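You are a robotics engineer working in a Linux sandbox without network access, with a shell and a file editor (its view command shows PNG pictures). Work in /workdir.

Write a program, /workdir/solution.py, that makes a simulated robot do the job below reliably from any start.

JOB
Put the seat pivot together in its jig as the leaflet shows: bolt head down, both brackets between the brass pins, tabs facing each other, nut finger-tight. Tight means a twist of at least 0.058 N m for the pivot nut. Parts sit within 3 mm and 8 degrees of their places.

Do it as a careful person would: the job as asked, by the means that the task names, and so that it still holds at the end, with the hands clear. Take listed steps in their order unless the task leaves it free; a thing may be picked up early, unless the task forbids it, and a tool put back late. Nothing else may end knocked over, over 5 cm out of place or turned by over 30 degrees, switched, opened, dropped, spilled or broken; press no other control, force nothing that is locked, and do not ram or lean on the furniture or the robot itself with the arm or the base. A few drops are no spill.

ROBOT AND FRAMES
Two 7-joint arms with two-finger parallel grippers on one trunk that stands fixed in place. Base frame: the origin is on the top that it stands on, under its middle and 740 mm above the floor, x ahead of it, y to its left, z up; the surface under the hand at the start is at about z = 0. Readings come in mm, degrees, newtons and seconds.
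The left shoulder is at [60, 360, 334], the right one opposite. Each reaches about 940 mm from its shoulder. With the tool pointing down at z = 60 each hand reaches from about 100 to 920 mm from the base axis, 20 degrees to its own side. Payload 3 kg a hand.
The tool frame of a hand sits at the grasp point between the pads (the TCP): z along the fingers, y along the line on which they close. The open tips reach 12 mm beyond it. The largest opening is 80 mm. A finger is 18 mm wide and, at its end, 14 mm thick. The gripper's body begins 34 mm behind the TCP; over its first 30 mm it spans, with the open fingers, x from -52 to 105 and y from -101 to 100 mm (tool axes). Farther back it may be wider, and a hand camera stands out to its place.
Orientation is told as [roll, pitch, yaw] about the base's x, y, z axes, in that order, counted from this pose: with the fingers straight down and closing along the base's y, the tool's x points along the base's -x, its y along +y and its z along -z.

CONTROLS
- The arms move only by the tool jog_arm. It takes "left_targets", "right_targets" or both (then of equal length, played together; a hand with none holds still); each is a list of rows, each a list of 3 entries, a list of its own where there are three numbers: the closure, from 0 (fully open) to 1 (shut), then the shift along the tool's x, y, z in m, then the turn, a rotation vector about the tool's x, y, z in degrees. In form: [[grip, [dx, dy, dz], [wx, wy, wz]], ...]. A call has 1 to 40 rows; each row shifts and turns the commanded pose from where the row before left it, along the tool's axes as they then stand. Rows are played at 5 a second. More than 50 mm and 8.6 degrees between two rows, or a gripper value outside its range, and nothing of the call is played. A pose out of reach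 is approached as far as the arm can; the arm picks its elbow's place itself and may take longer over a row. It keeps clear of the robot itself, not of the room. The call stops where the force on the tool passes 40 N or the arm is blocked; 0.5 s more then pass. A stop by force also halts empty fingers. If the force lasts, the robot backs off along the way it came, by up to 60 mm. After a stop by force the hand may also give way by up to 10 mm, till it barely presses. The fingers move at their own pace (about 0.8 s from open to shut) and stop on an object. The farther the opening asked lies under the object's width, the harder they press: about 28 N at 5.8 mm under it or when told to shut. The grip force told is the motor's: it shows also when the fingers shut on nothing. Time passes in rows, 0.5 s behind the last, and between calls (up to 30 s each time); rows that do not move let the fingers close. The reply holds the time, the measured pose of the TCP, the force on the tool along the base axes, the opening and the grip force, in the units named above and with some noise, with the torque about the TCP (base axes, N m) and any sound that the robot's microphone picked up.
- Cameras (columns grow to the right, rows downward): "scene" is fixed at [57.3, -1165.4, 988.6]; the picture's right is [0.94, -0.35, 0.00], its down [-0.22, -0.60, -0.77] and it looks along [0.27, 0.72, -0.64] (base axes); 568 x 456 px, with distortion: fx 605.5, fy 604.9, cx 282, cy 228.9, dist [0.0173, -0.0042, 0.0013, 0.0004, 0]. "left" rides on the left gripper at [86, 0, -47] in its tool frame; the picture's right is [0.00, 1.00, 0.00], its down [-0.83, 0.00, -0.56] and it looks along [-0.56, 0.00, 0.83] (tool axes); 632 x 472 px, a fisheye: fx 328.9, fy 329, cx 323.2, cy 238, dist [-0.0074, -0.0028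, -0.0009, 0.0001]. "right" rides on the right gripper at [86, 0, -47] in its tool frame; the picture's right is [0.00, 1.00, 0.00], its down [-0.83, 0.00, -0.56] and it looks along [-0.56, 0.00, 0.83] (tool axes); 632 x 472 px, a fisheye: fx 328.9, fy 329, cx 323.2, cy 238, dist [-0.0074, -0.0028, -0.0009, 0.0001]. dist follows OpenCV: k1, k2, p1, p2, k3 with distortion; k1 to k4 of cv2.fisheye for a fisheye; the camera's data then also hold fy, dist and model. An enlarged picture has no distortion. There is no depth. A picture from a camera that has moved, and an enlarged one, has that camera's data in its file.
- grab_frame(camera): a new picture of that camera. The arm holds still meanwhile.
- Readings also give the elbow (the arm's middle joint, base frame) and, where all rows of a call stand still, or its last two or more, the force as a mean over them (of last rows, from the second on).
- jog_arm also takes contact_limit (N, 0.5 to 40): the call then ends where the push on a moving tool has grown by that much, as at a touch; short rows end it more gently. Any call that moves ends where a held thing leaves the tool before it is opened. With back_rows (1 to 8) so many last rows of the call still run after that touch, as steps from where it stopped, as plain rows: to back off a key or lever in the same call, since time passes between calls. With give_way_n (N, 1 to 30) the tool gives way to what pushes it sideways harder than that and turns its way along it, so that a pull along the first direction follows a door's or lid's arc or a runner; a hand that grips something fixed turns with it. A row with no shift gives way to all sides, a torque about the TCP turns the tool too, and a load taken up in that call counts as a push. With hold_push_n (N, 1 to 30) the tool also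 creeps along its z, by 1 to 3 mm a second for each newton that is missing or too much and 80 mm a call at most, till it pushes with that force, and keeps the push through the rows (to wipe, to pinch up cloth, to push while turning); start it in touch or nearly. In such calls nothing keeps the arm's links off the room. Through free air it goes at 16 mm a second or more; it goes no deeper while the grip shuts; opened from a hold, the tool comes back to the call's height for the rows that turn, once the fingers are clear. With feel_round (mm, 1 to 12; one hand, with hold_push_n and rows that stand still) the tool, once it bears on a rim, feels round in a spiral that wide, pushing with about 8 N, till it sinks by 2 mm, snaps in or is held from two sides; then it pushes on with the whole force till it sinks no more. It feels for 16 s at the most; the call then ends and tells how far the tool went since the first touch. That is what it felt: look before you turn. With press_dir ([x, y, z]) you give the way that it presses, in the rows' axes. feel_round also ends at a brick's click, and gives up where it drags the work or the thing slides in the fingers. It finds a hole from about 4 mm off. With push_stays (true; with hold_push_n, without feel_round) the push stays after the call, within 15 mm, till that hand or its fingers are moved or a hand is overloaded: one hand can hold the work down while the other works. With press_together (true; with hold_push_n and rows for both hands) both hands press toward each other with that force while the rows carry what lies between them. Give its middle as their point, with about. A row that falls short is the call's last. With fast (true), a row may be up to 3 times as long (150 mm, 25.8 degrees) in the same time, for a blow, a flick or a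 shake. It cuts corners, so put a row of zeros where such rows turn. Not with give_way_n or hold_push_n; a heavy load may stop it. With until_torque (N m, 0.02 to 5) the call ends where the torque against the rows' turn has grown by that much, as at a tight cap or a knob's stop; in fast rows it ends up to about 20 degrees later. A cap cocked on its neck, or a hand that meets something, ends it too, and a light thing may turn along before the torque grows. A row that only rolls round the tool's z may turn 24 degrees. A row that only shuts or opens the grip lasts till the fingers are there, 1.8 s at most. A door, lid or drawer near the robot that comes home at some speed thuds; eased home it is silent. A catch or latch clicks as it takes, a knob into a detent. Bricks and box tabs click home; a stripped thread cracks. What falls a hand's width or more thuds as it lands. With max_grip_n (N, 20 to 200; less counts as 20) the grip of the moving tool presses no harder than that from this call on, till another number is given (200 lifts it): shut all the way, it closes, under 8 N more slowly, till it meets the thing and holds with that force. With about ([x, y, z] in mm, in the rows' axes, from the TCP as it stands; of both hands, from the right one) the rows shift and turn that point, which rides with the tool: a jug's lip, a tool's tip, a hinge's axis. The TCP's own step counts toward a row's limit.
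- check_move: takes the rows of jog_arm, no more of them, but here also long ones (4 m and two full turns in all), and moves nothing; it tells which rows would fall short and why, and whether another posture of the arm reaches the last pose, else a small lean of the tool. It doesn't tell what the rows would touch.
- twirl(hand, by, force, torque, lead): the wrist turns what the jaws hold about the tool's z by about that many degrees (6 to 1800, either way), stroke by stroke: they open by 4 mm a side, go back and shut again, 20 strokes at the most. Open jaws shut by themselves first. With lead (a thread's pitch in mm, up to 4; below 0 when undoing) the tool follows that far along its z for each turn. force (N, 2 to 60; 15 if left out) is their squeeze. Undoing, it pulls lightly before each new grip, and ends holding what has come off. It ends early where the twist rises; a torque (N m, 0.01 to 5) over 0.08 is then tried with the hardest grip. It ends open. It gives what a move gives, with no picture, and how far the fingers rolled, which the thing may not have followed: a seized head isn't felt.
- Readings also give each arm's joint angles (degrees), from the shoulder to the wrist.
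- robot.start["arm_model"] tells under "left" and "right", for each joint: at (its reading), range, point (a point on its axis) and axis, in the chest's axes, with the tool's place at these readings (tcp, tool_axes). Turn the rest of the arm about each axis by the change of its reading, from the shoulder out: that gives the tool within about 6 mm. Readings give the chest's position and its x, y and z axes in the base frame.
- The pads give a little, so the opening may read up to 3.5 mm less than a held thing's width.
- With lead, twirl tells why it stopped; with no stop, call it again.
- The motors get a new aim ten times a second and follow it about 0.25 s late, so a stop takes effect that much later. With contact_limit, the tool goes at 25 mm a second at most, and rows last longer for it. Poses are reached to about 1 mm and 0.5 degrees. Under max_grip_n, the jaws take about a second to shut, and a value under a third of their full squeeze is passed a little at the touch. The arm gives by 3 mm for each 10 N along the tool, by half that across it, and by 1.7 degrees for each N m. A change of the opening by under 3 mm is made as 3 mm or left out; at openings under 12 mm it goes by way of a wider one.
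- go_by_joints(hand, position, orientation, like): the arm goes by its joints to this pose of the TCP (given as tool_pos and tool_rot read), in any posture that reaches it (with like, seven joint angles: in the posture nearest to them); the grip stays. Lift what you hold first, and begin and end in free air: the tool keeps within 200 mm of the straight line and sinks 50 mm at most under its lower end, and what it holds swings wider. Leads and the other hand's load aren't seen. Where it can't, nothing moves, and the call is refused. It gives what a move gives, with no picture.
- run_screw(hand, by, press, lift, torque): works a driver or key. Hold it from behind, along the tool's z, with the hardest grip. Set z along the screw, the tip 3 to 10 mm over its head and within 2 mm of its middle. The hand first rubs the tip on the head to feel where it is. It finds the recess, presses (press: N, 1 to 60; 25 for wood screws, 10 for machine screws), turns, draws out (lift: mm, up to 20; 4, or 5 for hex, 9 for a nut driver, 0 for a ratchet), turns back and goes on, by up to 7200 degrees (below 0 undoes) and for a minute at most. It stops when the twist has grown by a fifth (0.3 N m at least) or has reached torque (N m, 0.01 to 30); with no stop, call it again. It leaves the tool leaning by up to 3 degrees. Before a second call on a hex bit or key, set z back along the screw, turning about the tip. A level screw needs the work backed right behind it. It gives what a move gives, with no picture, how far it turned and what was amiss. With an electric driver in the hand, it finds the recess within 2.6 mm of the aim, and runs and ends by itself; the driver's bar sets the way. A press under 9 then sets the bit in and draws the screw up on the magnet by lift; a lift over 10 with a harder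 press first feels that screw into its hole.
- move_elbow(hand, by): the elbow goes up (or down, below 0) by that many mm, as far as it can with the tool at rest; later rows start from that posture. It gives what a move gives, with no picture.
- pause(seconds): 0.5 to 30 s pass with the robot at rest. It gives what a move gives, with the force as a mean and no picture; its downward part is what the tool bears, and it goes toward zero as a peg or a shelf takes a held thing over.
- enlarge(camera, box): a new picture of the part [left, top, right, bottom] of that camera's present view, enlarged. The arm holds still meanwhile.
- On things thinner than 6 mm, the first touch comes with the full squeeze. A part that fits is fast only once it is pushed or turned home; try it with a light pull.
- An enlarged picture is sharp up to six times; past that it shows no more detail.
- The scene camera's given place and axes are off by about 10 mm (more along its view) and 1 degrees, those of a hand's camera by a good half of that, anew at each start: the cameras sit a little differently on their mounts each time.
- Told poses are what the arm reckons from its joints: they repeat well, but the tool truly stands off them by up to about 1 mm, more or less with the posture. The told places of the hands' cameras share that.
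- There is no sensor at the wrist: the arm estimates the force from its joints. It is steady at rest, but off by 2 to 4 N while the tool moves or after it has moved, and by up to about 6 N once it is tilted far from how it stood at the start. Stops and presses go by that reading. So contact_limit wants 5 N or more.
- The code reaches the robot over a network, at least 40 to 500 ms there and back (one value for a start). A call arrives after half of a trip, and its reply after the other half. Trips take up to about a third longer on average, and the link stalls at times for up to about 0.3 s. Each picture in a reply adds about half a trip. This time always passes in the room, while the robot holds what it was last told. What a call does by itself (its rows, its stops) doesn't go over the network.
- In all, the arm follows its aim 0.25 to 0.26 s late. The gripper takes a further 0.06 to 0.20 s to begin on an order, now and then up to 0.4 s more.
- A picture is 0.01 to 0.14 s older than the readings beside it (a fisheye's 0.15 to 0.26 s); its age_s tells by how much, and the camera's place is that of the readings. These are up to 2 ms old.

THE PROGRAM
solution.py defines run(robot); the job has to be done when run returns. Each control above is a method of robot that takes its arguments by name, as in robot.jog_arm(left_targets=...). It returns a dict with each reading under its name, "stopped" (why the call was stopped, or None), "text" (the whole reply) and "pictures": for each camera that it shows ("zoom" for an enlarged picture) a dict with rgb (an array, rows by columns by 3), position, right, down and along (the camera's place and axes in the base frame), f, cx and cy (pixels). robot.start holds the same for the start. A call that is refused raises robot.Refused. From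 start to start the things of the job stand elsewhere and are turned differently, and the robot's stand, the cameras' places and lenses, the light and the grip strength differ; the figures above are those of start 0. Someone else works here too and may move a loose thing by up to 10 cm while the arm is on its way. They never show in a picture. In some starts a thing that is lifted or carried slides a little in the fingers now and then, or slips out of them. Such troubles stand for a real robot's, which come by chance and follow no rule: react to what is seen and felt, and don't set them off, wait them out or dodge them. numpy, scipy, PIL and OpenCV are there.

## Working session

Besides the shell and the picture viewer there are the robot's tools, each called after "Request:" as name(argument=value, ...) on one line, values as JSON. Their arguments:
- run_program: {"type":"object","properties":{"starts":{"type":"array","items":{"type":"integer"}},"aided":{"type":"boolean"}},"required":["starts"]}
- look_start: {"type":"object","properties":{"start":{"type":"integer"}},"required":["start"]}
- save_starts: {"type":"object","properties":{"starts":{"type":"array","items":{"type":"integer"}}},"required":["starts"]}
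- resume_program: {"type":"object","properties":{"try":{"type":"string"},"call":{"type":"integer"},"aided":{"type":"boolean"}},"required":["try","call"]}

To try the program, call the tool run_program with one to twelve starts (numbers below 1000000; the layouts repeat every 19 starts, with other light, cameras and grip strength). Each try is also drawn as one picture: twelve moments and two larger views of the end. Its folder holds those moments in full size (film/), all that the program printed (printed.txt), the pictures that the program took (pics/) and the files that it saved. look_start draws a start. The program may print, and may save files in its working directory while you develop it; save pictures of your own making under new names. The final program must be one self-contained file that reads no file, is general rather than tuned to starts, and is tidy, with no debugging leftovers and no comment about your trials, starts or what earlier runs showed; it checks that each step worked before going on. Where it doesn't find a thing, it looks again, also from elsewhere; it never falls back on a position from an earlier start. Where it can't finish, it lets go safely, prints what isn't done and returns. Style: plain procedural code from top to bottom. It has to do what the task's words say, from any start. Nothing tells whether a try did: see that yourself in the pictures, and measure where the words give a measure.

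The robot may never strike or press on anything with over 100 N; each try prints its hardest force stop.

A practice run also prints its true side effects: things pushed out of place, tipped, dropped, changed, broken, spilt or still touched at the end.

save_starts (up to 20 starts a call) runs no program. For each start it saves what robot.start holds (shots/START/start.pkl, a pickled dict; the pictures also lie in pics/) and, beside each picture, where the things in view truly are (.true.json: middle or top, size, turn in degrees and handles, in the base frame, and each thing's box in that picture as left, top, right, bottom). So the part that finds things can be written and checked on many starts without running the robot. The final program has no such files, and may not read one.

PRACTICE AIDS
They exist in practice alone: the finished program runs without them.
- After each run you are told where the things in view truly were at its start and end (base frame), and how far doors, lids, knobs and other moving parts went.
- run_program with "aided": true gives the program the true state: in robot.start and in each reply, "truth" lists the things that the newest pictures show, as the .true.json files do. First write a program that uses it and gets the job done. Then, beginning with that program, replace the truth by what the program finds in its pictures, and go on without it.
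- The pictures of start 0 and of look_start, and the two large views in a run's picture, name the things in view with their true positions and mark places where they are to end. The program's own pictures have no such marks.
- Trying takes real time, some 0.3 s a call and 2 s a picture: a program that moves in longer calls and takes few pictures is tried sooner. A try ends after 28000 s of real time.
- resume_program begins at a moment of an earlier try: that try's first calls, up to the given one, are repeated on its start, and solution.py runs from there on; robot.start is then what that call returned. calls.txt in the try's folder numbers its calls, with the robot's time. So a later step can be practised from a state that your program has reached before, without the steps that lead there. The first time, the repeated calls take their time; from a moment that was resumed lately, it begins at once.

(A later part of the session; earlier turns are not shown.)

```bash
cd /workdir && cat src/60_job*
```

```text
# ---------------------------------------------------------------- picking up

def press(hand, goal, step, limit=6.0):
    """Move slowly to goal. Returns whether something was met on the way."""
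    return bool(play(hand, rows_through(hand, [goal], step) + still(hand), contact_limit=limit))


def look_before_grasp(hand, thing):
    """Measure the part once more from just above it. Returns the change of its pose."""
    kind, pose = thing.kind, thing.pose
    middle = middle_of(kind, pose)
    if is_large(kind, pose):
        view, slack = close_up(hand, middle, 70), (1.5, 1.5, 0.7, 0.5, 0.5, 1)
    else:
        view, slack = close_up(hand, middle, 36 if kind == "tube" else 22), (2, 2, 0.3, 0, 0, 3)
    blockers = near_to(obstacles([thing]), np.array([middle, camera_of(view)[:3, 3]]), 50)
    support, thing.pose = match(view, kind, [pose], shift(*middle), 5, slack, blockers)
    note("before grasp", kind, support, middle_of(kind, thing.pose) - middle, view=view, items=[(kind, thing.pose)])
    if support < 0.42:
        forget(thing)
        state.lost_at = middle
        raise Setback("the %s is no longer where it was" % kind)
    return thing.pose @ inverse(pose)


def holding(hand):
    held = state.held[hand]
    return held.width - 5 < state.reading[hand + "_finger_gap"] < held.width + 2.5


def check_grip(hand):
    if not holding(hand):
        raise Setback("the fingers do not hold the %s" % state.held[hand].kind)


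def look_at_held(hand):
    """Measure how the part sits between the fingers."""
    check_grip(hand)
    held, tool = state.held[hand], tool_pose(hand)
    kind, pose = held.kind, tool @ held.pose
    pinch = tool @ shift(*held.pinch)
    if kind == "bolt":
        middle, radius = carry(pose, (0, 0, -40)), 62
    else:
        middle, radius = middle_of(kind, pose), {"tube": 36}.get(kind, 70 if kind in BRACKETS else 22)
    views = [close_up(hand, middle, radius)]
    rolls = (0, 6, -6, 12, -12, 20, -20) if kind in BRACKETS else (0,)
    poses = [pinch @ turn(x=roll) @ turn(y=angle) @ inverse(pinch) @ pose
             for roll in rolls for angle in sorted(range(-12, 13, 2), key=abs)]
    support, pose = match(views[0], kind, poses, facing_plane(views[0], middle), 7,
                          (2, 0.5, 2, 2, 4, 2), about=pinch)
    if kind == "bolt" and not is_lying(held.taken_from):
        head = carry(pose, (0, 0, 3 - BOLT_LENGTH))
        views.append(close_up(hand, head, 16))
        poses = [pose @ turn(z=yaw) for yaw in range(-30, 30, 3)]
        pose = search(views[1:], kind, poses, 1.5, 0.25, plane=facing_plane(views[1], head), blockers=[])[0][1]
        support, pose = refine(views, kind, pose, (0.5, 0.5, 1, 0.3, 0.3, 3), 0.4, wobble=0)
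    elif kind in BRACKETS:
        views.append(close_up(hand, pose[:3, 3], 24))
        support, pose = refine(views, kind, pose, (1, 1, 1, 1, 1, 1), 0.4, wobble=0)
    change = inverse(tool @ held.pose) @ pose
    note("held", kind, support, change[:3, 3], twist_of(change), state.reading[hand + "_finger_gap"], view=views[-1], items=[(kind, pose)])
    if support < 0.35:
        raise Setback("the %s cannot be made out between the fingers" % kind)
    held.pose = inverse(tool) @ pose


def pick_up(thing, plan):
    """Grasp the part as planned, lift it and see how it is held."""
    kind, hand, poses, width = thing.kind, plan.hand, plan.poses, plan.width
    set_opening(hand, plan.opening)
    travel(hand, *poses)
    play(hand, still(hand))
    grasp = look_before_grasp(hand, thing) @ poses[1]
    glide(hand, backed_off(grasp, 30), length=15)
    for distance, step in ((8, 5), (3, 2.5), (0, 1.5)):
        if press(hand, backed_off(grasp, distance), step) and distance:
            raise Setback("the fingers met something above the %s" % kind)
    note("at grasp", (inverse(grasp) @ tool_pose(hand))[:3, 3])
    tool = tool_pose(hand)
    state.grip[hand] = 1.0
    play(hand, still(hand, 3))
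    pose = inverse(tool) @ thing.pose
    points = carry(pose, skin(SOLIDS[kind], 2))
    pinched = points[(np.abs(points - (0, 0, 1)) < (9, width, 11)).all(1)]
    middle = (pinched.min(0) + pinched.max(0)) / 2
    forget(thing)
    state.held[hand] = SimpleNamespace(kind=kind, width=width, pinch=middle * (1, 0, 1),
                                       pose=shift(y=-middle[1]) @ pose, taken_at=tool,
                                       taken_from=thing.pose)
    check_grip(hand)
    glide(hand, shift(z=45) @ tool, length=9)
    look_at_held(hand)


# ---------------------------------------------------------------- putting in place

FIRM = 30.0
TIGHT = 0.12
PITCH = 1.25


def nearest_alike(kind, seat, pose):
    """Of the poses in which the part sits in its seat, the one that is nearest to pose."""
    if kind in BRACKETS:
        return seat
    period = 60 if kind == "bolt" else 1
    flips = (0, 180) if kind in ("washer", "spacer", "tube") else (0,)
    return min((seat @ turn(z=yaw) @ turn(x=flip) for yaw in range(0, 360, period) for flip in flips),
               key=lambda each: np.linalg.norm(twist_of(inverse(each) @ pose)))


def leaning_to(tip):
    """The motion that takes the upright stack to one whose bolt points to tip."""
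    foot = the("jig").pose @ shift(z=POCKET_FLOOR + 3)
    axis = unit(carry(inverse(foot), tip))
    return foot @ turn(*np.degrees(np.cross(UP, axis))) @ inverse(foot)


def carried_by(hand):
    held = state.held[hand]
    return [] if held is None else placed(tool_pose(hand) @ held.pose, SOLIDS[held.kind])


def look_at_jig(hand):
    """Measure the jig as this hand now sees it, and move the fitted parts' poses with it."""
    jig = the("jig")
    view = close_up(hand, carry(jig.pose, (18, 8, 45)), 85)
    support, pose = refine([view], "jig", jig.pose, (1.5, 1.5, 1, 0, 0, 0.15), 1.2,
                           carried_by(hand) + fitted_solids())
    note("jig", support, pose[:3, 3], yaw_of(pose), view=view, items=[("jig", pose)])
    if support < 0.35:
        raise Setback("the jig cannot be made out")
    if not fitted_solids():
        view = close_up(hand, carry(pose, (0, 0, PLATE_TOP)), 18)
        support, pose = refine([view], "jig", pose, (0.3, 0.3, 0, 0, 0, 0), 0.4, carried_by(hand))
        note("pocket", support, pose[:3, 3], view=view, items=[("jig", pose)])
    change = pose @ inverse(jig.pose)
    for thing in state.things:
        if thing.fitted or thing is jig:
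            thing.pose = change @ thing.pose


def look_at_tip(hand):
    """Measure where the fitted bolt's tip is; the bolt may lean in its pocket."""
    upright, blockers = seat_of("bolt"), carried_by(hand) + solids_of("jig")
    stack = fitted_solids()[len(SOLIDS["bolt"]):]
    view = close_up(hand, upright[:3, 3] - 4 * UP, 22)
    lean = leaning_to(bolt_at(view, upright, 12, blockers + stack)[1][:3, 3])
    support, pose = refine([view], "bolt", lean @ upright, (0.5, 0.5, 0.4, 0, 0, 0), 0.4,
                           blockers + placed(lean, stack))
    note("tip", support, pose[:3, 3] - upright[:3, 3], view=view, items=[("bolt", pose)])
    if support < 0.35:
        raise Setback("the bolt's tip cannot be made out")
    return pose[:3, 3]


def lookout(hand, hover):
    """A pose beside hover from which the held part does not hide where it is to go."""
    held = state.held[hand]
    heights = (PLATE_TOP,) if held.kind == "bolt" else (POCKET_FLOOR + BOLT_LENGTH - 8, PIN_TOP)
    goal = carry(the("jig").pose, [(x, y, z) for x, y in arc((0, 0), 6, 0, 315, 8) for z in heights])
    carried = placed(held.pose, SOLIDS[held.kind]) + fingers(held.width)
    pins = placed(the("jig").pose, SOLIDS["jig"][-2:])
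    points = hand_points(hand, 8)
    options = []
    for radius in (0, 8, 16, 26, 38):
        for offset in arc((0, 0), radius, 0, 330, 12):
            tool = shift(*offset) @ hover
            covered = hidden(placed(tool, carried) + pins, carry(tool, CAMERA_PLACE), goal, -1.5)
            options.append((covered.mean() + radius / 400, tool))
    for _, tool in sorted(options, key=lambda option: option[0]):
        if hand_room(points, steps(hover, tool, 8, 8), obstacles()) > 4:
            return tool
    return hover


def aim_at_seat(hand, hover):
    """From above the jig: the tool's poses for the part to meet the bolt, and to be seated."""
    held = state.held[hand]
    glide(hand, lookout(hand, hover), length=20)
    look_at_held(hand)
    look_at_jig(hand)
    seat = nearest_alike(held.kind, seat_of(held.kind), tool_pose(hand) @ held.pose)
    seated = seat @ inverse(held.pose)
    entry = shift(z=entry_height(held.kind)) @ seated
    if held.kind == "nut":
        entry = leaning_to(look_at_tip(hand)) @ entry
    elif held.kind != "bolt":
        entry = shift(*look_at_tip(hand)[:2] - seat[:2, 3]) @ entry
    return entry, seated


def height_over(hand, pose):
    return tool_pose(hand)[2, 3] - pose[2, 3]


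def feel_way_in(hand, entry):
    """Lower the held part to its entry and a little beyond. Returns whether it went in."""
    held = state.held[hand]
    rim_level = (entry @ held.pose)[2, 3]
    for height, step, limit in ((9, 4, 6), (4.5, 2, 6), (1.5, 1.2, 6), (-6, 1.0, 10)):
        if press(hand, shift(z=height) @ entry, step, limit):
            break
    note("went to", height, tool_pose(hand)[:3, 3] - entry[:3, 3], state.reading[hand + "_wrist_force"])
    if held.kind != "tube":
        look_at_held(hand)
    depth = rim_level - (tool_pose(hand) @ held.pose)[2, 3]
    note("depth", depth)
    if held.kind == "tube" and depth > -1.5 or held.kind == "spacer" and 1.2 < depth < 3:
        # A ring that binds must be pushed on: drawing it back would lift the bolt.
        for limit in (FIRM, FIRM + 8):
            press(hand, shift(z=-14) @ entry, 1.5, limit)
            note("pushed", tool_pose(hand)[:3, 3] - entry[:3, 3], state.reading[hand + "_wrist_force"])
            if height_over(hand, entry) < -4:
                break
        return height_over(hand, entry) < -1.5
    return depth > 2.5


def let_go(hand):
    held = state.held[hand]
    set_opening(hand, held.width + 8)
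    state.held[hand] = None


def slide_home(hand, hover, drop):
    """Bring the held part into its pocket or onto the bolt, and down to where it is let go."""
    kind = state.held[hand].kind
    limit = FIRM if kind == "tube" else 10
    for offset in [(0, 0), (0, 0)] + list(arc((0, 0), 0.6, 0, 300, 6)):
        entry, seated = aim_at_seat(hand, hover)
        glide(hand, shift(z=HOVER - 4) @ entry)
        if feel_way_in(hand, shift(*offset) @ entry):
            if height_over(hand, seated) > drop + 4:
                press(hand, shift(z=drop + 3) @ seated, 4, limit)
            press(hand, shift(z=drop or -1.5) @ seated, 1.0, limit)
            note("seated", drop, tool_pose(hand)[:3, 3] - seated[:3, 3], state.reading[hand + "_wrist_force"])
            check_grip(hand)
            return entry
        print("The %s did not go in; aiming anew" % kind)
        glide(hand, shift(z=HOVER) @ entry, length=6)
    raise Setback("the %s does not go in" % kind)


def screw_on(hand, hover):
    """Set the held nut on the bolt's tip and turn it until it is tight."""
    entry, seated = aim_at_seat(hand, hover)
    glide(hand, shift(z=HOVER - 4) @ entry)
    press(hand, shift(z=4) @ entry, 2)
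    press(hand, entry @ shift(z=4), 0.8)
    note("nut at", tool_pose(hand)[:3, 3] - entry[:3, 3], state.reading[hand + "_wrist_force"])
    check_grip(hand)
    state.tight = False
    for _ in range(6):
        reply = command("twirl", hand=hand, by=900, force=15, torque=TIGHT, lead=PITCH)
        note("twirl", reply["stopped"], reply["fingers rolled"], reply["strokes"], tool_pose(hand)[:3, 3] - seated[:3, 3], twist_of(inverse(entry) @ tool_pose(hand)))
        reached = "torque asked for" in (reply["stopped"] or "")
        state.tight = reached and abs(reply["fingers rolled"]) < 30
        if state.tight or height_over(hand, seated) < -3:
            break
    return entry


def height_on_bolt(view, thing):
    """Find a fitted part along the bolt. Returns the support and its height above its seat."""
    kind, seat = thing.kind, thing.pose
    others = solids_of("jig") + [solid for other in state.things if other.fitted
                                 and other is not thing for solid in placed(other.pose, SOLIDS[other.kind])]
    if kind == "bolt":
        support, pose = bolt_at(view, seat, 3, others)
        height = np.linalg.norm((pose - seat)[:3, 3])
    else:
        top = POCKET_FLOOR + BOLT_LENGTH - seat[2, 3]
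        turns = [turn(z=yaw) for yaw in range(0, 60, 10)] if kind == "nut" else [turn()]
        if kind in BRACKETS:
            turns = [turn(z=35) @ turn(y=droop) @ turn(z=-35) for droop in (0, 3, 6, 9)]
        poses = [shift(z=z) @ seat @ each for z in np.arange(0, top, 1.5) for each in turns]
        cell = cell_for(view, seat[:3, 3])
        guesses = search([view], kind, poses, 2, cell, 4, seat, others)
        fits = []
        for guess in [seat] + [pose for _, pose in guesses]:
            guess = shift(*(seat - guess)[:2, 3] / 2) @ guess
            fits.append(refine([view], kind, guess, (0.5, 0.5, 1.5, 1.5, 1.5, 2), 1.2, others))
        support, pose = max(fits, key=lambda fit: fit[0] - 0.002 * fit[1][2, 3])
        height = pose[2, 3] - seat[2, 3]
    note("on bolt", kind, support, height, (pose - seat)[:2, 3], tilt_of(pose), view=view, items=[(kind, pose)])
    return support, height


def check_seated(hand, thing):
    """Look at the part just let go, from elsewhere if need be. Returns how high it sits."""
    middle = middle_of(thing.kind, thing.pose)
    radius = 70 if thing.kind in BRACKETS else 24 + HEIGHT.get(thing.kind, 0) / 2
    for yaws in (None, (0, 40, -40), (-80, -120, 80, 120)):
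        try:
            if yaws:
                go_to_look([hand], middle, 220, 35, yaws, state.things)
            look_at_jig(hand)
            for lift in (0, 45) if thing.pose[2, 3] < 70 else (0,):
                support, height = height_on_bolt(close_up(hand, middle + lift * UP, radius), thing)
                if support > 0.38:
                    return height
        except Setback as setback:
            print("Could not look at the stack:", setback)
    forget(thing)
    state.lost_at = middle
    raise Setback("the %s is not in its place" % thing.kind)


def press_down(hand, thing):
    """Push the top part of the stack home, with a fingertip on each side of the bolt.

    Returns how high above its seat it then is.
    """
    top = thing.pose[2, 3] + HEIGHT[thing.kind] / 2
    points, ways = hand_skin(12, 3), []
    for yaw in range(0, 360, 30):
        home = pointing_down((*thing.pose[:2, 3], top + 12), yaw)
        if hand_room(points, [shift(z=2) @ home], solids_of("jig", "leaflet")) > 2:
            ways.append((0, [shift(z=PIN_TOP + 55 - top) @ home, home]))
    poses = easiest(hand, ways)[1]
    if poses is None:
        raise Setback("the %s cannot be pressed down" % thing.kind)
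    travel(hand, *poses)
    set_opening(hand, 12)
    before = the("jig").pose
    look_at_jig(hand)
    home = the("jig").pose @ inverse(before) @ poses[1]
    for limit in (FIRM, FIRM + 8):
        if height_over(hand, home) > 8:
            press(hand, shift(z=5) @ home, 3, limit)
        press(hand, shift(z=-14) @ home, 1.2, limit)
        height = height_over(hand, home)
        note("pressed", tool_pose(hand)[:3, 3] - home[:3, 3], state.reading[hand + "_wrist_force"], state.reading[hand + "_finger_gap"])
        if height < 2.2:
            break
    glide(hand, poses[0], length=12)
    return height


def put_in_place(hand):
    """Carry the held part to the jig, set it on its seat and see that it is there."""
    held = state.held[hand]
    kind = held.kind
    seats = [seat_of(kind) @ turn(z=yaw) for yaw in range(0, 360, 60)] if kind == "bolt" else None
    poses = easiest(hand, ways_to_put(kind, inverse(held.pose), held.width, 0, seats))[1]
    if poses is None:
        raise Setback("the %s cannot be put in place as it is held" % kind)
    drop = poses[1][2, 3] - poses[0][2, 3] + entry_height(kind) + HOVER
    travel(hand, *poses)
    entry = screw_on(hand, poses[0]) if kind == "nut" else slide_home(hand, poses[0], drop)
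    let_go(hand)
    thing = add_thing(kind, seat_of(kind))
    thing.fitted, thing.hand = True, hand
    glide(hand, shift(z=(entry - tool_pose(hand))[2, 3] + HOVER + 10) @ tool_pose(hand), length=12)


def make_sure(thing):
    """See that the part last put in place sits on its seat, and help it there if not."""
    kind, hand = thing.kind, thing.hand
    if kind == "tube":
        press_down(hand, thing)
    height = check_seated(hand, thing)
    if height > 3 and kind != "nut" and thing.pose[2, 3] > 50 and kind != "bolt":
        press_down(hand, thing)


# ---------------------------------------------------------------- the job

TIME_LIMIT = 2000.0


def withdraw(hand):
    """Raise a hand that stands close to things."""
    tool = tool_pose(hand)
    if hand_room(hand_points(hand, 10), [tool], obstacles() + TABLE, 60) < 30:
        play(hand, rows_through(hand, [backed_off(tool, 45)], 8) + still(hand), contact_limit=15)


def set_down(hand):
    """Set the held part down in a free place."""
    held = state.held[hand]
    withdraw(hand)
    above, down, clear = plan_to_set_down(hand)
    travel(hand, above, down, clear)
    if not press(hand, shift(z=6) @ down, 4):
        press(hand, down, 1.2)
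    check_grip(hand)
    note("set down", tool_pose(hand)[:3, 3] - down[:3, 3], (tool_pose(hand) @ held.pose)[:3, 3], tilt_of(tool_pose(hand) @ held.pose), tilt_of(down))
    add_thing(held.kind, tool_pose(hand) @ held.pose)
    let_go(hand)
    glide(hand, clear, length=8)


def set_aside(thing):
    """Move a part that lies awkwardly to the open table."""
    plan = plan_grasp(thing, for_jig=False)
    if plan is None:
        forget(thing)
        state.duds.append(middle_of(thing.kind, thing.pose)[:2])
        raise Setback("there is no way to grasp the %s" % thing.kind)
    print("Moving the %s to a better place" % thing.kind)
    pick_up(thing, plan)
    set_down(plan.hand)


def clear_the_jig():
    """Move the small parts away that the growing stack would hem in."""
    for thing in list(state.things):
        if (thing.kind in SMALL and np.linalg.norm((thing.pose - the("jig").pose)[:2, 3]) < 260
                and hemmed_in_later(thing)):
            seen = inspect(thing.kind, thing.pose)
            if seen is not None:
                set_aside(seen)


def recover():
    """After a setback: empty the hands, and look for a part that has gone astray."""
    for hand in HANDS:
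        held = state.held[hand]
        if held is not None:
            play(hand, still(hand, 4))
            if holding(hand):
                set_down(hand)
            else:
                state.lost_at = middle_of(held.kind, tool_pose(hand) @ held.pose)
                let_go(hand)
        withdraw(hand)
    if state.lost_at is not None:
        place, state.lost_at = state.lost_at, None
        look_around(place)


def persist(what, action, *arguments):
    """Carry out an action, in several attempts if need be."""
    for attempt in range(7):
        if state.reading["clock"] > TIME_LIMIT:
            break
        try:
            if attempt:
                recover()
            return action(*arguments)
        except Setback as setback:
            print("Setback with %s: %s" % (what, setback))
    raise GiveUp("gave up on %s" % what)


def right_side_up(thing):
    return thing.kind in ("washer", "spacer", "tube") or thing.pose[2, 2] > 0.6


def fit(step):
    """Fetch the part of this step and put it in place."""
    if steps_done() == step:
        thing = locate(ORDER[step])
        plan = plan_grasp(thing, for_jig=True) if right_side_up(thing) else None
        if plan is None:
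            set_aside(thing)
            raise Setback("it had to be moved first")
        pick_up(thing, plan)
        put_in_place(plan.hand)
    make_sure([thing for thing in state.things if thing.fitted][-1])


def finish():
    """Leave the hands empty and clear of the work."""
    for hand in HANDS:
        for action in (set_down, let_go, withdraw, park):
            try:
                if state.held[hand] is not None or action in (withdraw, park):
                    action(hand)
            except (Setback, GiveUp) as setback:
                print("While clearing the %s hand: %s" % (hand, setback))


def get_bearings():
    """Survey the table, find how the cameras sit, and note where everything is."""
    wide, closer = survey()
    note_fixtures(wide, closer)
    for hand in HANDS:
        calibrate(hand)
    jig = the("jig").pose
    note_fixtures(wide, closer)
    the("jig").pose = jig
    note_parts(closer)


def run(robot):
    begin(robot)
    try:
        persist("finding the jig", get_bearings)
        persist("clearing the jig", clear_the_jig)
        for step, kind in enumerate(ORDER):
            persist("the " + kind, fit, step)
        print("The seat pivot is assembled and its nut is tight." if state.tight
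              else "Not done: the nut is not tight.")
    except GiveUp as reason:
        print("Not done (%s). Still to be fitted: %s." % (reason, ", ".join(ORDER[steps_done():])))
    finish()
```

```bash
cd /workdir && cat src/45_find*
```

```text
# ---------------------------------------------------------------- finding the parts

ORDER = ["bolt", "lower bracket", "washer", "spacer", "tube", "spacer", "washer",
         "upper bracket", "nut"]
SMALL = ("washer", "spacer", "tube", "nut")
BRACKETS = ("lower bracket", "upper bracket")
BRACKET_MIDDLE = np.array([42.0, 24.0, 0.0])
ENDS_SWAPPED = (on_strip((LEG + BEND_END) / 2) @ turn(y=180)
                @ inverse(on_strip((LEG + BEND_END) / 2)))
FIXED = ("leaflet", "jig", "board", "rest")
YAWS = (0, 40, -40, 80, -80, 120, -120, 180)


def fitted_solids():
    return [solid for thing in state.things if thing.fitted
            for solid in placed(thing.pose, SOLIDS[thing.kind])]


def level_at(x, y):
    """The height of what a small thing would rest on here."""
    levels = np.array([16.0, 10.0, 8.0])
    probes = np.c_[np.tile((x, y), (3, 1)), levels - 1]
    return levels[distance_to(solids_of("jig", "board", "rest"), probes) < 0].max(initial=0.0)


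def resting_poses(kind, level):
    """The ways in which a small part may rest on this level: upright ones, then lying ones."""
    upright = [shift(z=level + HEIGHT[kind] / 2)]
    if kind == "nut":
        upright = [upright[0] @ turn(z=yaw) @ turn(x=flip)
                   for flip in (0, 180) for yaw in range(0, 60, 12)]
    lying = [shift(z=level + RADIUS[kind]) @ turn(z=yaw) @ turn(y=90) for yaw in range(0, 180, 10)]
    return [upright, lying] if kind in ("spacer", "tube") else [upright]


def is_lying(pose):
    return abs(pose[2, 2]) < 0.7


def heading_of(pose):
    """The yaw of a lying part's axis."""
    return np.degrees(np.arctan2(pose[1, 2], pose[0, 2]))


def borrowed(view, kind, pose):
    """The share of a part's edges that, in this view, run along edges of the fixed things."""
    def strokes(edges):
        pixels = pixels_of(view, edges[:, :3])
        return pixels, unit(pixels_of(view, edges[:, :3] + 0.1 * edges[:, 3:6]) - pixels)

    eye = camera_of(view)[:3, 3]
    known = np.vstack([moved_edges(thing.pose, EDGES[thing.kind])
                       for thing in state.things if thing.kind in FIXED or thing.fitted])
    own, own_ways = strokes(facing(moved_edges(pose, EDGES[kind]), eye))
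    other, ways = strokes(facing(known, eye))
    gaps = (own[:, None] - other) * np.linalg.norm(eye - pose[:3, 3]) / view.focal[0]
    along = np.abs((gaps * ways).sum(2)) < 5
    across = np.abs((gaps * ways[:, ::-1] * (1, -1)).sum(2)) < 1.2
    return (along & across & (np.abs(own_ways @ ways.T) > 0.98)).any(1).mean()


def redness(view, kind, pose):
    """How much redder than grey the picture is on the thing's surface."""
    pixels = pixels_of(view, carry(pose, 0.8 * skin(SOLIDS[kind], 4)))
    pixels = pixels[in_frame(view, pixels)].astype(int)
    if not len(pixels):
        return 0.0
    return np.percentile(tone_of(view, 1.0)[pixels[:, 1], pixels[:, 0]] @ (1, -0.5, -0.5), 65)


def sightings_at(views, point, reach, kinds=SMALL, count=1):
    """Which small parts fit the pictures about point: a list of (merit, kind, pose)."""
    eyes = [camera_of(view)[:3, 3] for view in views]
    cell = max(0.25 + 0.25 * len(views), 1.4 * np.linalg.norm(eyes[0] - point) / views[0].focal[0])
    blockers = near_to(solids_of(*FIXED) + fitted_solids(), np.array(eyes + [point]), 30)
    levels = {level_at(*point[:2] + step) for step in arc((0, 0), 4, 0, 270, 4)}
    on_rib = np.linalg.norm(carry(inverse(the("board").pose), point)[:2] - RIBS, axis=1).min() < 20
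    guesses, found = [], []
    for kind in kinds:
        for poses in [poses for level in levels for poses in resting_poses(kind, level)]:
            height = poses[0][2, 3] + (HEIGHT[kind] / 2 if len(poses) == 1 else 0)
            place = eyes[0] + (point - eyes[0]) * (height - eyes[0][2]) / (point[2] - eyes[0][2])
            guesses += [(kind, *guess) for guess in search(
                views, kind, [shift(*place[:2]) @ pose for pose in poses],
                reach + HEIGHT[kind] / 2, cell, count, shift(*place))]
    for kind, score, pose in guesses:
        support, pose = refine(views, kind, pose, (2, 2, 0.5, 0, 0, 6), 1.5 * cell, blockers,
                               shift(*pose[:3, 3]), rounds=7)
        red = redness(views[0], kind, pose)
        wanted = {"tube": red - 0.5, "washer": red - 0.35}.get(kind, 0.25 - red)
        odd = (kind == "nut" and pose[2, 2] < 0) + (on_rib != (kind == "washer"))
        merit = float(support + score + np.clip(2 * wanted, -0.5, 0) - 0.15 * odd)
        if merit > 0.4 and distance_to(blockers, carry(pose, skin(SOLIDS[kind], 6))).min() > -4:
            found.append((merit - 0.7 * borrowed(views[0], kind, pose), kind, pose))
    return sorted(found, key=lambda sighting: -sighting[0])


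def spots(view, middle, reach):
    """Places where a small part may lie, as (strength, point): edges run all ways there."""
    plane = shift(middle[0], middle[1], 12)
    plan, seen = plan_of(view, plane, reach, 1.0)
    pooled = [cv2.GaussianBlur(np.maximum(layer, 0) * seen, (0, 0), 6)
              for layer in edge_maps(plan, seen)]
    strength = np.sort(pooled, 0)[:7].mean(0)
    red = cv2.GaussianBlur(plan @ np.float32((1, -0.5, -0.5)) * seen, (0, 0), 6)
    strength += 0.05 * np.clip(red - 0.55, 0, 1)
    rows, columns = np.nonzero((strength == cv2.dilate(strength, np.ones((11, 11))))
                               & (strength > 0.06))
    points = carry(plane, np.c_[columns - reach, rows - reach, 0 * rows])
    eye = camera_of(view)[:3, 3]
    clear = ~hidden(screens(), eye, points, -2.5)
    return list(zip(strength[rows, columns][clear], points[clear]))


def screens():
    """Known things that look like small parts, or hide them."""
    solids = FIXTURES + ARM_FEET
    solids += solids_of("leaflet", "bolt", *BRACKETS) + fitted_solids()
    solids += placed(the("jig").pose, SOLIDS["jig"][2:] + [post(0, 0, 8, 10, 17)])
    solids += placed(the("rest").pose, SOLIDS["rest"][1:])
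    return solids + placed(the("board").pose, SOLIDS["board"][1:2])


def tilted(pose, leans):
    """A bracket's pose, and the same leaning by each (direction, angle) about its middle."""
    middle = shift(*BRACKET_MIDDLE)
    return [pose] + [pose @ middle @ turn(z=way) @ turn(x=angle) @ turn(z=-way) @ inverse(middle)
                     for way, angle in leans]


def bracket_at(views, kind, pose, reach, spread):
    """The best fit of a bracket within reach of pose and spread degrees of its yaw."""
    middle = carry(pose, BRACKET_MIDDLE)
    cell = max(1.0, 2.5 * np.linalg.norm(camera_of(views[0])[:3, 3] - middle) / views[0].focal[0])
    leans = [(way, angle) for way in range(0, 360, 45) for angle in (17, 32)]
    level = turn(x=180 * (pose[2, 2] < 0)) @ shift(*-BRACKET_MIDDLE)
    poses = [leaning for yaw in yaw_of(pose) + np.arange(-spread, spread + 1, 4)
             for leaning in tilted(shift(*middle) @ turn(z=yaw) @ level, leans)]
    blockers = solids_of("leaflet") + placed(the("rest").pose, SOLIDS["rest"][1::2])
    fits = [refine(views, kind, guess, (5, 5, 12, 10, 10, 5), 2 * cell, blockers,
                   shift(*carry(guess, BRACKET_MIDDLE)), rounds=14)
            for _, guess in [(0, pose)] + search(views[:1], kind, poses, reach, cell, 4)]
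    return max(fits, key=lambda fit: fit[0])


def bracket_sightings(views):
    """Fits of the brackets in pictures from above: a list of (merit, kind, pose)."""
    leans = [(way, angle) for angle, first in ((22, 0), (36, 22)) for way in range(first, 360, 45)]
    outlines = []
    for view in views:
        plane = shift(view.target[0], view.target[1], 22)
        poses = [leaning for yaw in range(0, 360, 6) for leaning in
                 tilted(plane @ turn(z=yaw) @ shift(*-BRACKET_MIDDLE), leans)]
        outlines += [(score, view, pose) for score, pose in search(
            [view], "strip", poses, 200, 3.0, 40, plane, screens=solids_of("leaflet") + ARM_FEET)]
    found, tried = [], []
    for score, view, pose in sorted(outlines, key=lambda outline: -outline[0]):
        middle = carry(pose, BRACKET_MIDDLE)
        if sum(np.linalg.norm(middle - other) < 40 for other in tried) < 2 and len(tried) < 12:
            tried.append(middle)
            for kind in BRACKETS:
                support, fit = bracket_at([view], kind, pose, 12, 8)
                found.append((support + score, kind, fit))
    return found


def lying_bolt(middle, heading):
    """The pose of a bolt that lies here, on a flat of its head and on what is under it."""
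    along, slopes = np.linspace(-49, 49, 11), np.linspace(-0.3, 0.3, 121)
    line = shift(*middle[:2]) @ turn(z=heading)
    needed = [level_at(*carry(line, (x, 0, 0))[:2]) + (6.5 if x < -45 else 4) for x in along]
    heights = (needed - np.outer(slopes, along)).max(1)
    best = (heights - 4.5 * slopes).argmin()
    return (line @ shift(z=heights[best]) @ turn(y=90 - np.degrees(slopes[best]))
            @ turn(z=30) @ shift(z=50))


def lying_bolt_at(views, pose, reach, spread):
    """The best fit of a lying bolt within reach of pose and spread degrees of its line."""
    middle = middle_of("bolt", pose)
    headings = heading_of(pose) + np.arange(-spread, spread + 1, 1.5)
    poses = [lying_bolt(middle, heading + back) for heading in headings for back in (0, 180)]
    cell, fits = 1.5 * cell_for(views[0], middle), []
    for _, guess in [(0, pose)] + search(views[:1], "bolt", poses, reach, cell, 6):
        for play, start, doubt in ((0.3, 2 * cell, 0), (0.3, cell, 0), (4, 2 * cell, 0.08)):
            middle, heading = middle_of("bolt", guess), heading_of(guess)
            guess = lying_bolt(middle, heading)
            support, guess = refine(views, "bolt", guess, (5, 5, play, 0, play, 3), start, rounds=9,
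                                    about=shift(*middle_of("bolt", guess)) @ turn(z=heading))
            if carry(guess, [(0, 0, 0), (0, 0, -BOLT_LENGTH)])[:, 2].min() > 3:
                fits.append((support - doubt, guess))
    return max(fits + [(0, pose)], key=lambda fit: fit[0])


def bolt_sightings(views):
    """Where the bolt may be, by pictures from above: a list of (merit, kind, pose)."""
    found = [(0.72, "bolt", the("board").pose @ shift(*CUP, 8 + BOLT_LENGTH))]
    for view in views:
        plane = shift(*view.target[:2], 6)
        poses = [shift(*view.target[:2]) @ turn(z=heading) @ lying_bolt((0, 0), 0)
                 for heading in range(0, 360, 3)]
        for score, pose in search([view], "bolt", poses, 200, 1.6, 10, plane,
                                  screens=solids_of("leaflet") + ARM_FEET):
            support, pose = lying_bolt_at([view], pose, 8, 3)
            found.append((support + score - borrowed(view, "bolt", pose), "bolt", pose))
    return found


def is_large(kind, pose):
    return kind in BRACKETS or kind == "bolt" and is_lying(pose)


def middle_of(kind, pose):
    if is_large(kind, pose):
        return carry(pose, BRACKET_MIDDLE if kind in BRACKETS else (0, 0, -50))
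    return pose[:3, 3]


def loose(kind):
    return [thing for thing in state.things if thing.kind == kind and not thing.fitted]


def still_wanted(kind):
    return ORDER.count(kind) - sum(thing.kind == kind for thing in state.things)


def known_at(kind, pose, spacing):
    """The loose parts of about this size that are known to lie here."""
    return [thing for thing in state.things if not thing.fitted and thing.kind not in FIXED
            and is_large(thing.kind, thing.pose) == is_large(kind, pose) and np.linalg.norm(
                (middle_of(thing.kind, thing.pose) - middle_of(kind, pose))[:2]) < spacing]


def adopt(sightings, spacing):
    """Note the likeliest of the sightings as parts, as many of each kind as are missing, and
    keep the others as leads. Places that were searched in vain count for less."""
    leads = [(merit - 0.3 * sum(np.linalg.norm(dud - middle_of(kind, pose)[:2]) < 8
                                for dud in state.duds), kind, pose)
             for merit, kind, pose in sightings]
    for merit, kind, pose in sorted(leads, key=lambda lead: -lead[0]):
        if merit > 0.7 and still_wanted(kind) > 0 and not known_at(kind, pose, spacing):
            add_thing(kind, pose)
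    state.leads += [lead for lead in leads if lead[0] > 0.5]


def note_missing(views):
    """Look in pictures from above for the parts whose places are not known."""
    if still_wanted("bolt") > 0:
        adopt(bolt_sightings(views), 20)
    if any(still_wanted(kind) > 0 for kind in BRACKETS):
        adopt(bracket_sightings(views), 40)
    kinds = [kind for kind in SMALL if still_wanted(kind) > 0]
    small = [(camera_of(view)[:3, 3], sighting) for view in views if kinds
             for _, point in spots(view, view.target, 230)
             for sighting in sightings_at([view], point, 5, kinds)]
    adopt([sighting for _, sighting in small if sighting[1] == "tube"], 16)
    adopt([(merit, kind, pose) for eye, (merit, kind, pose) in small if kind != "tube"
           and not hidden(solids_of("tube"), eye, pose[None, :3, 3], -2)[0]], 16)


def note_parts(views):
    """Replace what is known of the loose parts by what these pictures from above show."""
    state.things = [thing for thing in state.things
                    if thing.fitted or thing.kind in FIXED + ("bolt",)]
    state.leads = []
    note_missing(views)


def look_around(point):
    """Look for a part that has left its place, round that place."""
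    point = point * (1, 1, 0)
    hand = go_to_look(hands_for(point), point, 400, 8, YAWS)[0]
    view = close_up(hand, point, 170)
    note_missing([view])
    note("around", view=view, items=[(thing.kind, thing.pose) for thing in state.things if thing.kind in ORDER])


def take_stock(offset):
    """Look the whole table over for the loose parts."""
    views = []
    for hand, y in STATIONS:
        try:
            go_to_station(hand, 330 + offset, y + offset)
        except Setback as setback:
            print("Leaving out a view of the table:", setback)
            continue
        views += [close_up(hand, np.array([x, y + offset, 0.0]), 170) for x in (210, 480)]
    note_parts(views)


def hands_for(point):
    """The hands, the better one for this place first: the nearer, unless it is cramped there."""
    reach = {hand: np.linalg.norm((point - shoulder_of(hand))[:2]) for hand in HANDS}
    return sorted(HANDS, key=lambda hand: max(reach[hand], 6 * (400 - reach[hand])))


def inspect_large(kind, pose, here):
    """Measure a bracket or the lying bolt from two sides. Returns (kind, pose), or None."""
    middle = middle_of(kind, pose)
    hand, yaw = go_to_look(hands_for(middle), middle, 220, 22, YAWS, here)
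    views = [close_up(hand, middle, 80)]
    if kind == "bolt":
        first = lying_bolt_at(views, pose, 15, 9)[1]
    else:
        first = bracket_at(views, kind, pose, 15, 12)[1]
    go_to_look([hand], middle, 220, 32, yaw + np.array([90, -90, 130, -130, 55, -55, 180]), here)
    views.append(close_up(hand, middle, 80))
    if kind == "bolt":
        fits = [(*lying_bolt_at(views, first, 8, 3), kind)]
    else:
        fits = [(*bracket_at(views, each, guess, 6, 4), each)
                for guess in (first, first @ ENDS_SWAPPED) for each in BRACKETS]
    support, pose, kind = max(fits, key=lambda fit: fit[0])
    note(kind, [round(fit[0], 2) for fit in fits], pose[:3, 3], tilt_of(pose), view=views[1], items=[(kind, pose)])
    return (kind, pose) if support > 0.42 else None


def inspect_bolt(kind, pose, here):
    """Measure the standing bolt. Returns (kind, pose), or None."""
    hand = go_to_look(hands_for(pose[:3, 3]), pose[:3, 3], 185, 22, YAWS, here)[0]
    view = close_up(hand, carry(pose, (0, 0, -8)), 28)
    support, pose = bolt_at(view, pose, 8)
    note("bolt", support, pose[:3, 3], view=view, items=[(kind, pose)])
    return (kind, pose) if support > 0.45 else None


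def inspect_small(kind, pose, here):
    """Tell which small part is here, by a second view if it lies on its side or is in doubt.

    Returns (kind, pose), or None.
    """
    middle, radius = pose[:3, 3], 24 + HEIGHT[kind] / 2
    hand, yaw = go_to_look(hands_for(middle), middle, 185, 22, YAWS, here)
    views = [close_up(hand, middle, radius)]
    sightings = sightings_at(views, middle, 10, count=2)
    note("small", [(round(m, 2), k) for m, k, _ in sightings[:3]], middle, view=views[0], items=[s[1:] for s in sightings[:1]])
    if not sightings:
        return None
    merit, kind, pose = sightings[0]
    if merit < 0.95 or is_lying(pose):
        yaws = wrap((heading_of(pose) if is_lying(pose) else yaw + 90)
                    + np.array([0, 180, 30, -30, 210, 150, 60, -60]))
        go_to_look([hand], middle, 185, 38, yaws, here)
        views.append(close_up(hand, pose[:3, 3], radius))
        merit, kind, pose = (sightings_at(views, pose[:3, 3], 7, count=2) + [(0, kind, pose)])[0]
        note("second", merit, kind, pose[:3, 3], tilt_of(pose), view=views[1], items=[(kind, pose)])
    return (kind, pose) if merit > 0.68 else None


def inspect(kind, pose):
    """Look closely at a place where a part may lie. Returns the part that is there, if any."""
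    middle, here = middle_of(kind, pose)[:2], known_at(kind, pose, 14)
    look = inspect_large if is_large(kind, pose) else inspect_small if kind in SMALL else inspect_bolt
    found = look(kind, pose, here)
    for thing in here:
        forget(thing)
    state.leads = [lead for lead in state.leads
                   if np.linalg.norm(middle_of(*lead[1:])[:2] - middle) > 10]
    if found is None:
        state.duds.append(middle)
        return None
    for thing in known_at(*found, 8):
        forget(thing)
    return add_thing(*found)


def facing_plane(view, point):
    """The plane through point that lies square to the camera's line of sight."""
    sight = unit(camera_of(view)[:3, 3] - point)
    side = unit(np.cross(sight, camera_of(view)[:3, 1]))
    plane = shift(*point)
    plane[:3, :3] = np.c_[side, np.cross(sight, side), sight]
    return plane


def bolt_at(view, pose, reach, blockers=()):
    """The fit of the upright bolt's end near pose."""
    return match(view, "bolt", [pose], pose, reach, (2, 2, 0.4, 0, 0, 0), blockers)


def locate(kind):
    """The next loose part of this kind, seen from nearby."""
    for offset in (0, 45, -45, None):
        tried = []
        while len(tried) < 5:
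            leads = sorted((lead for lead in state.leads if lead[1] == kind),
                           key=lambda lead: -lead[0])
            poses = [thing.pose for thing in loose(kind)] + [lead[2] for lead in leads]
            poses = [pose for pose in poses if not any(pose is other for other in tried)]
            if not poses:
                break
            tried.append(poses[0])
            try:
                thing = inspect(kind, poses[0])
                if thing is None and len(tried) == 1:
                    look_around(middle_of(kind, poses[0]))
            except Setback as setback:
                print("Could not look at a %s: %s" % (kind, setback))
                continue
            if thing is not None and thing.kind == kind:
                return thing
        if offset is not None:
            print("Looking for the %s again" % kind)
            take_stock(offset)
    raise Setback("the %s was not found" % kind)
```

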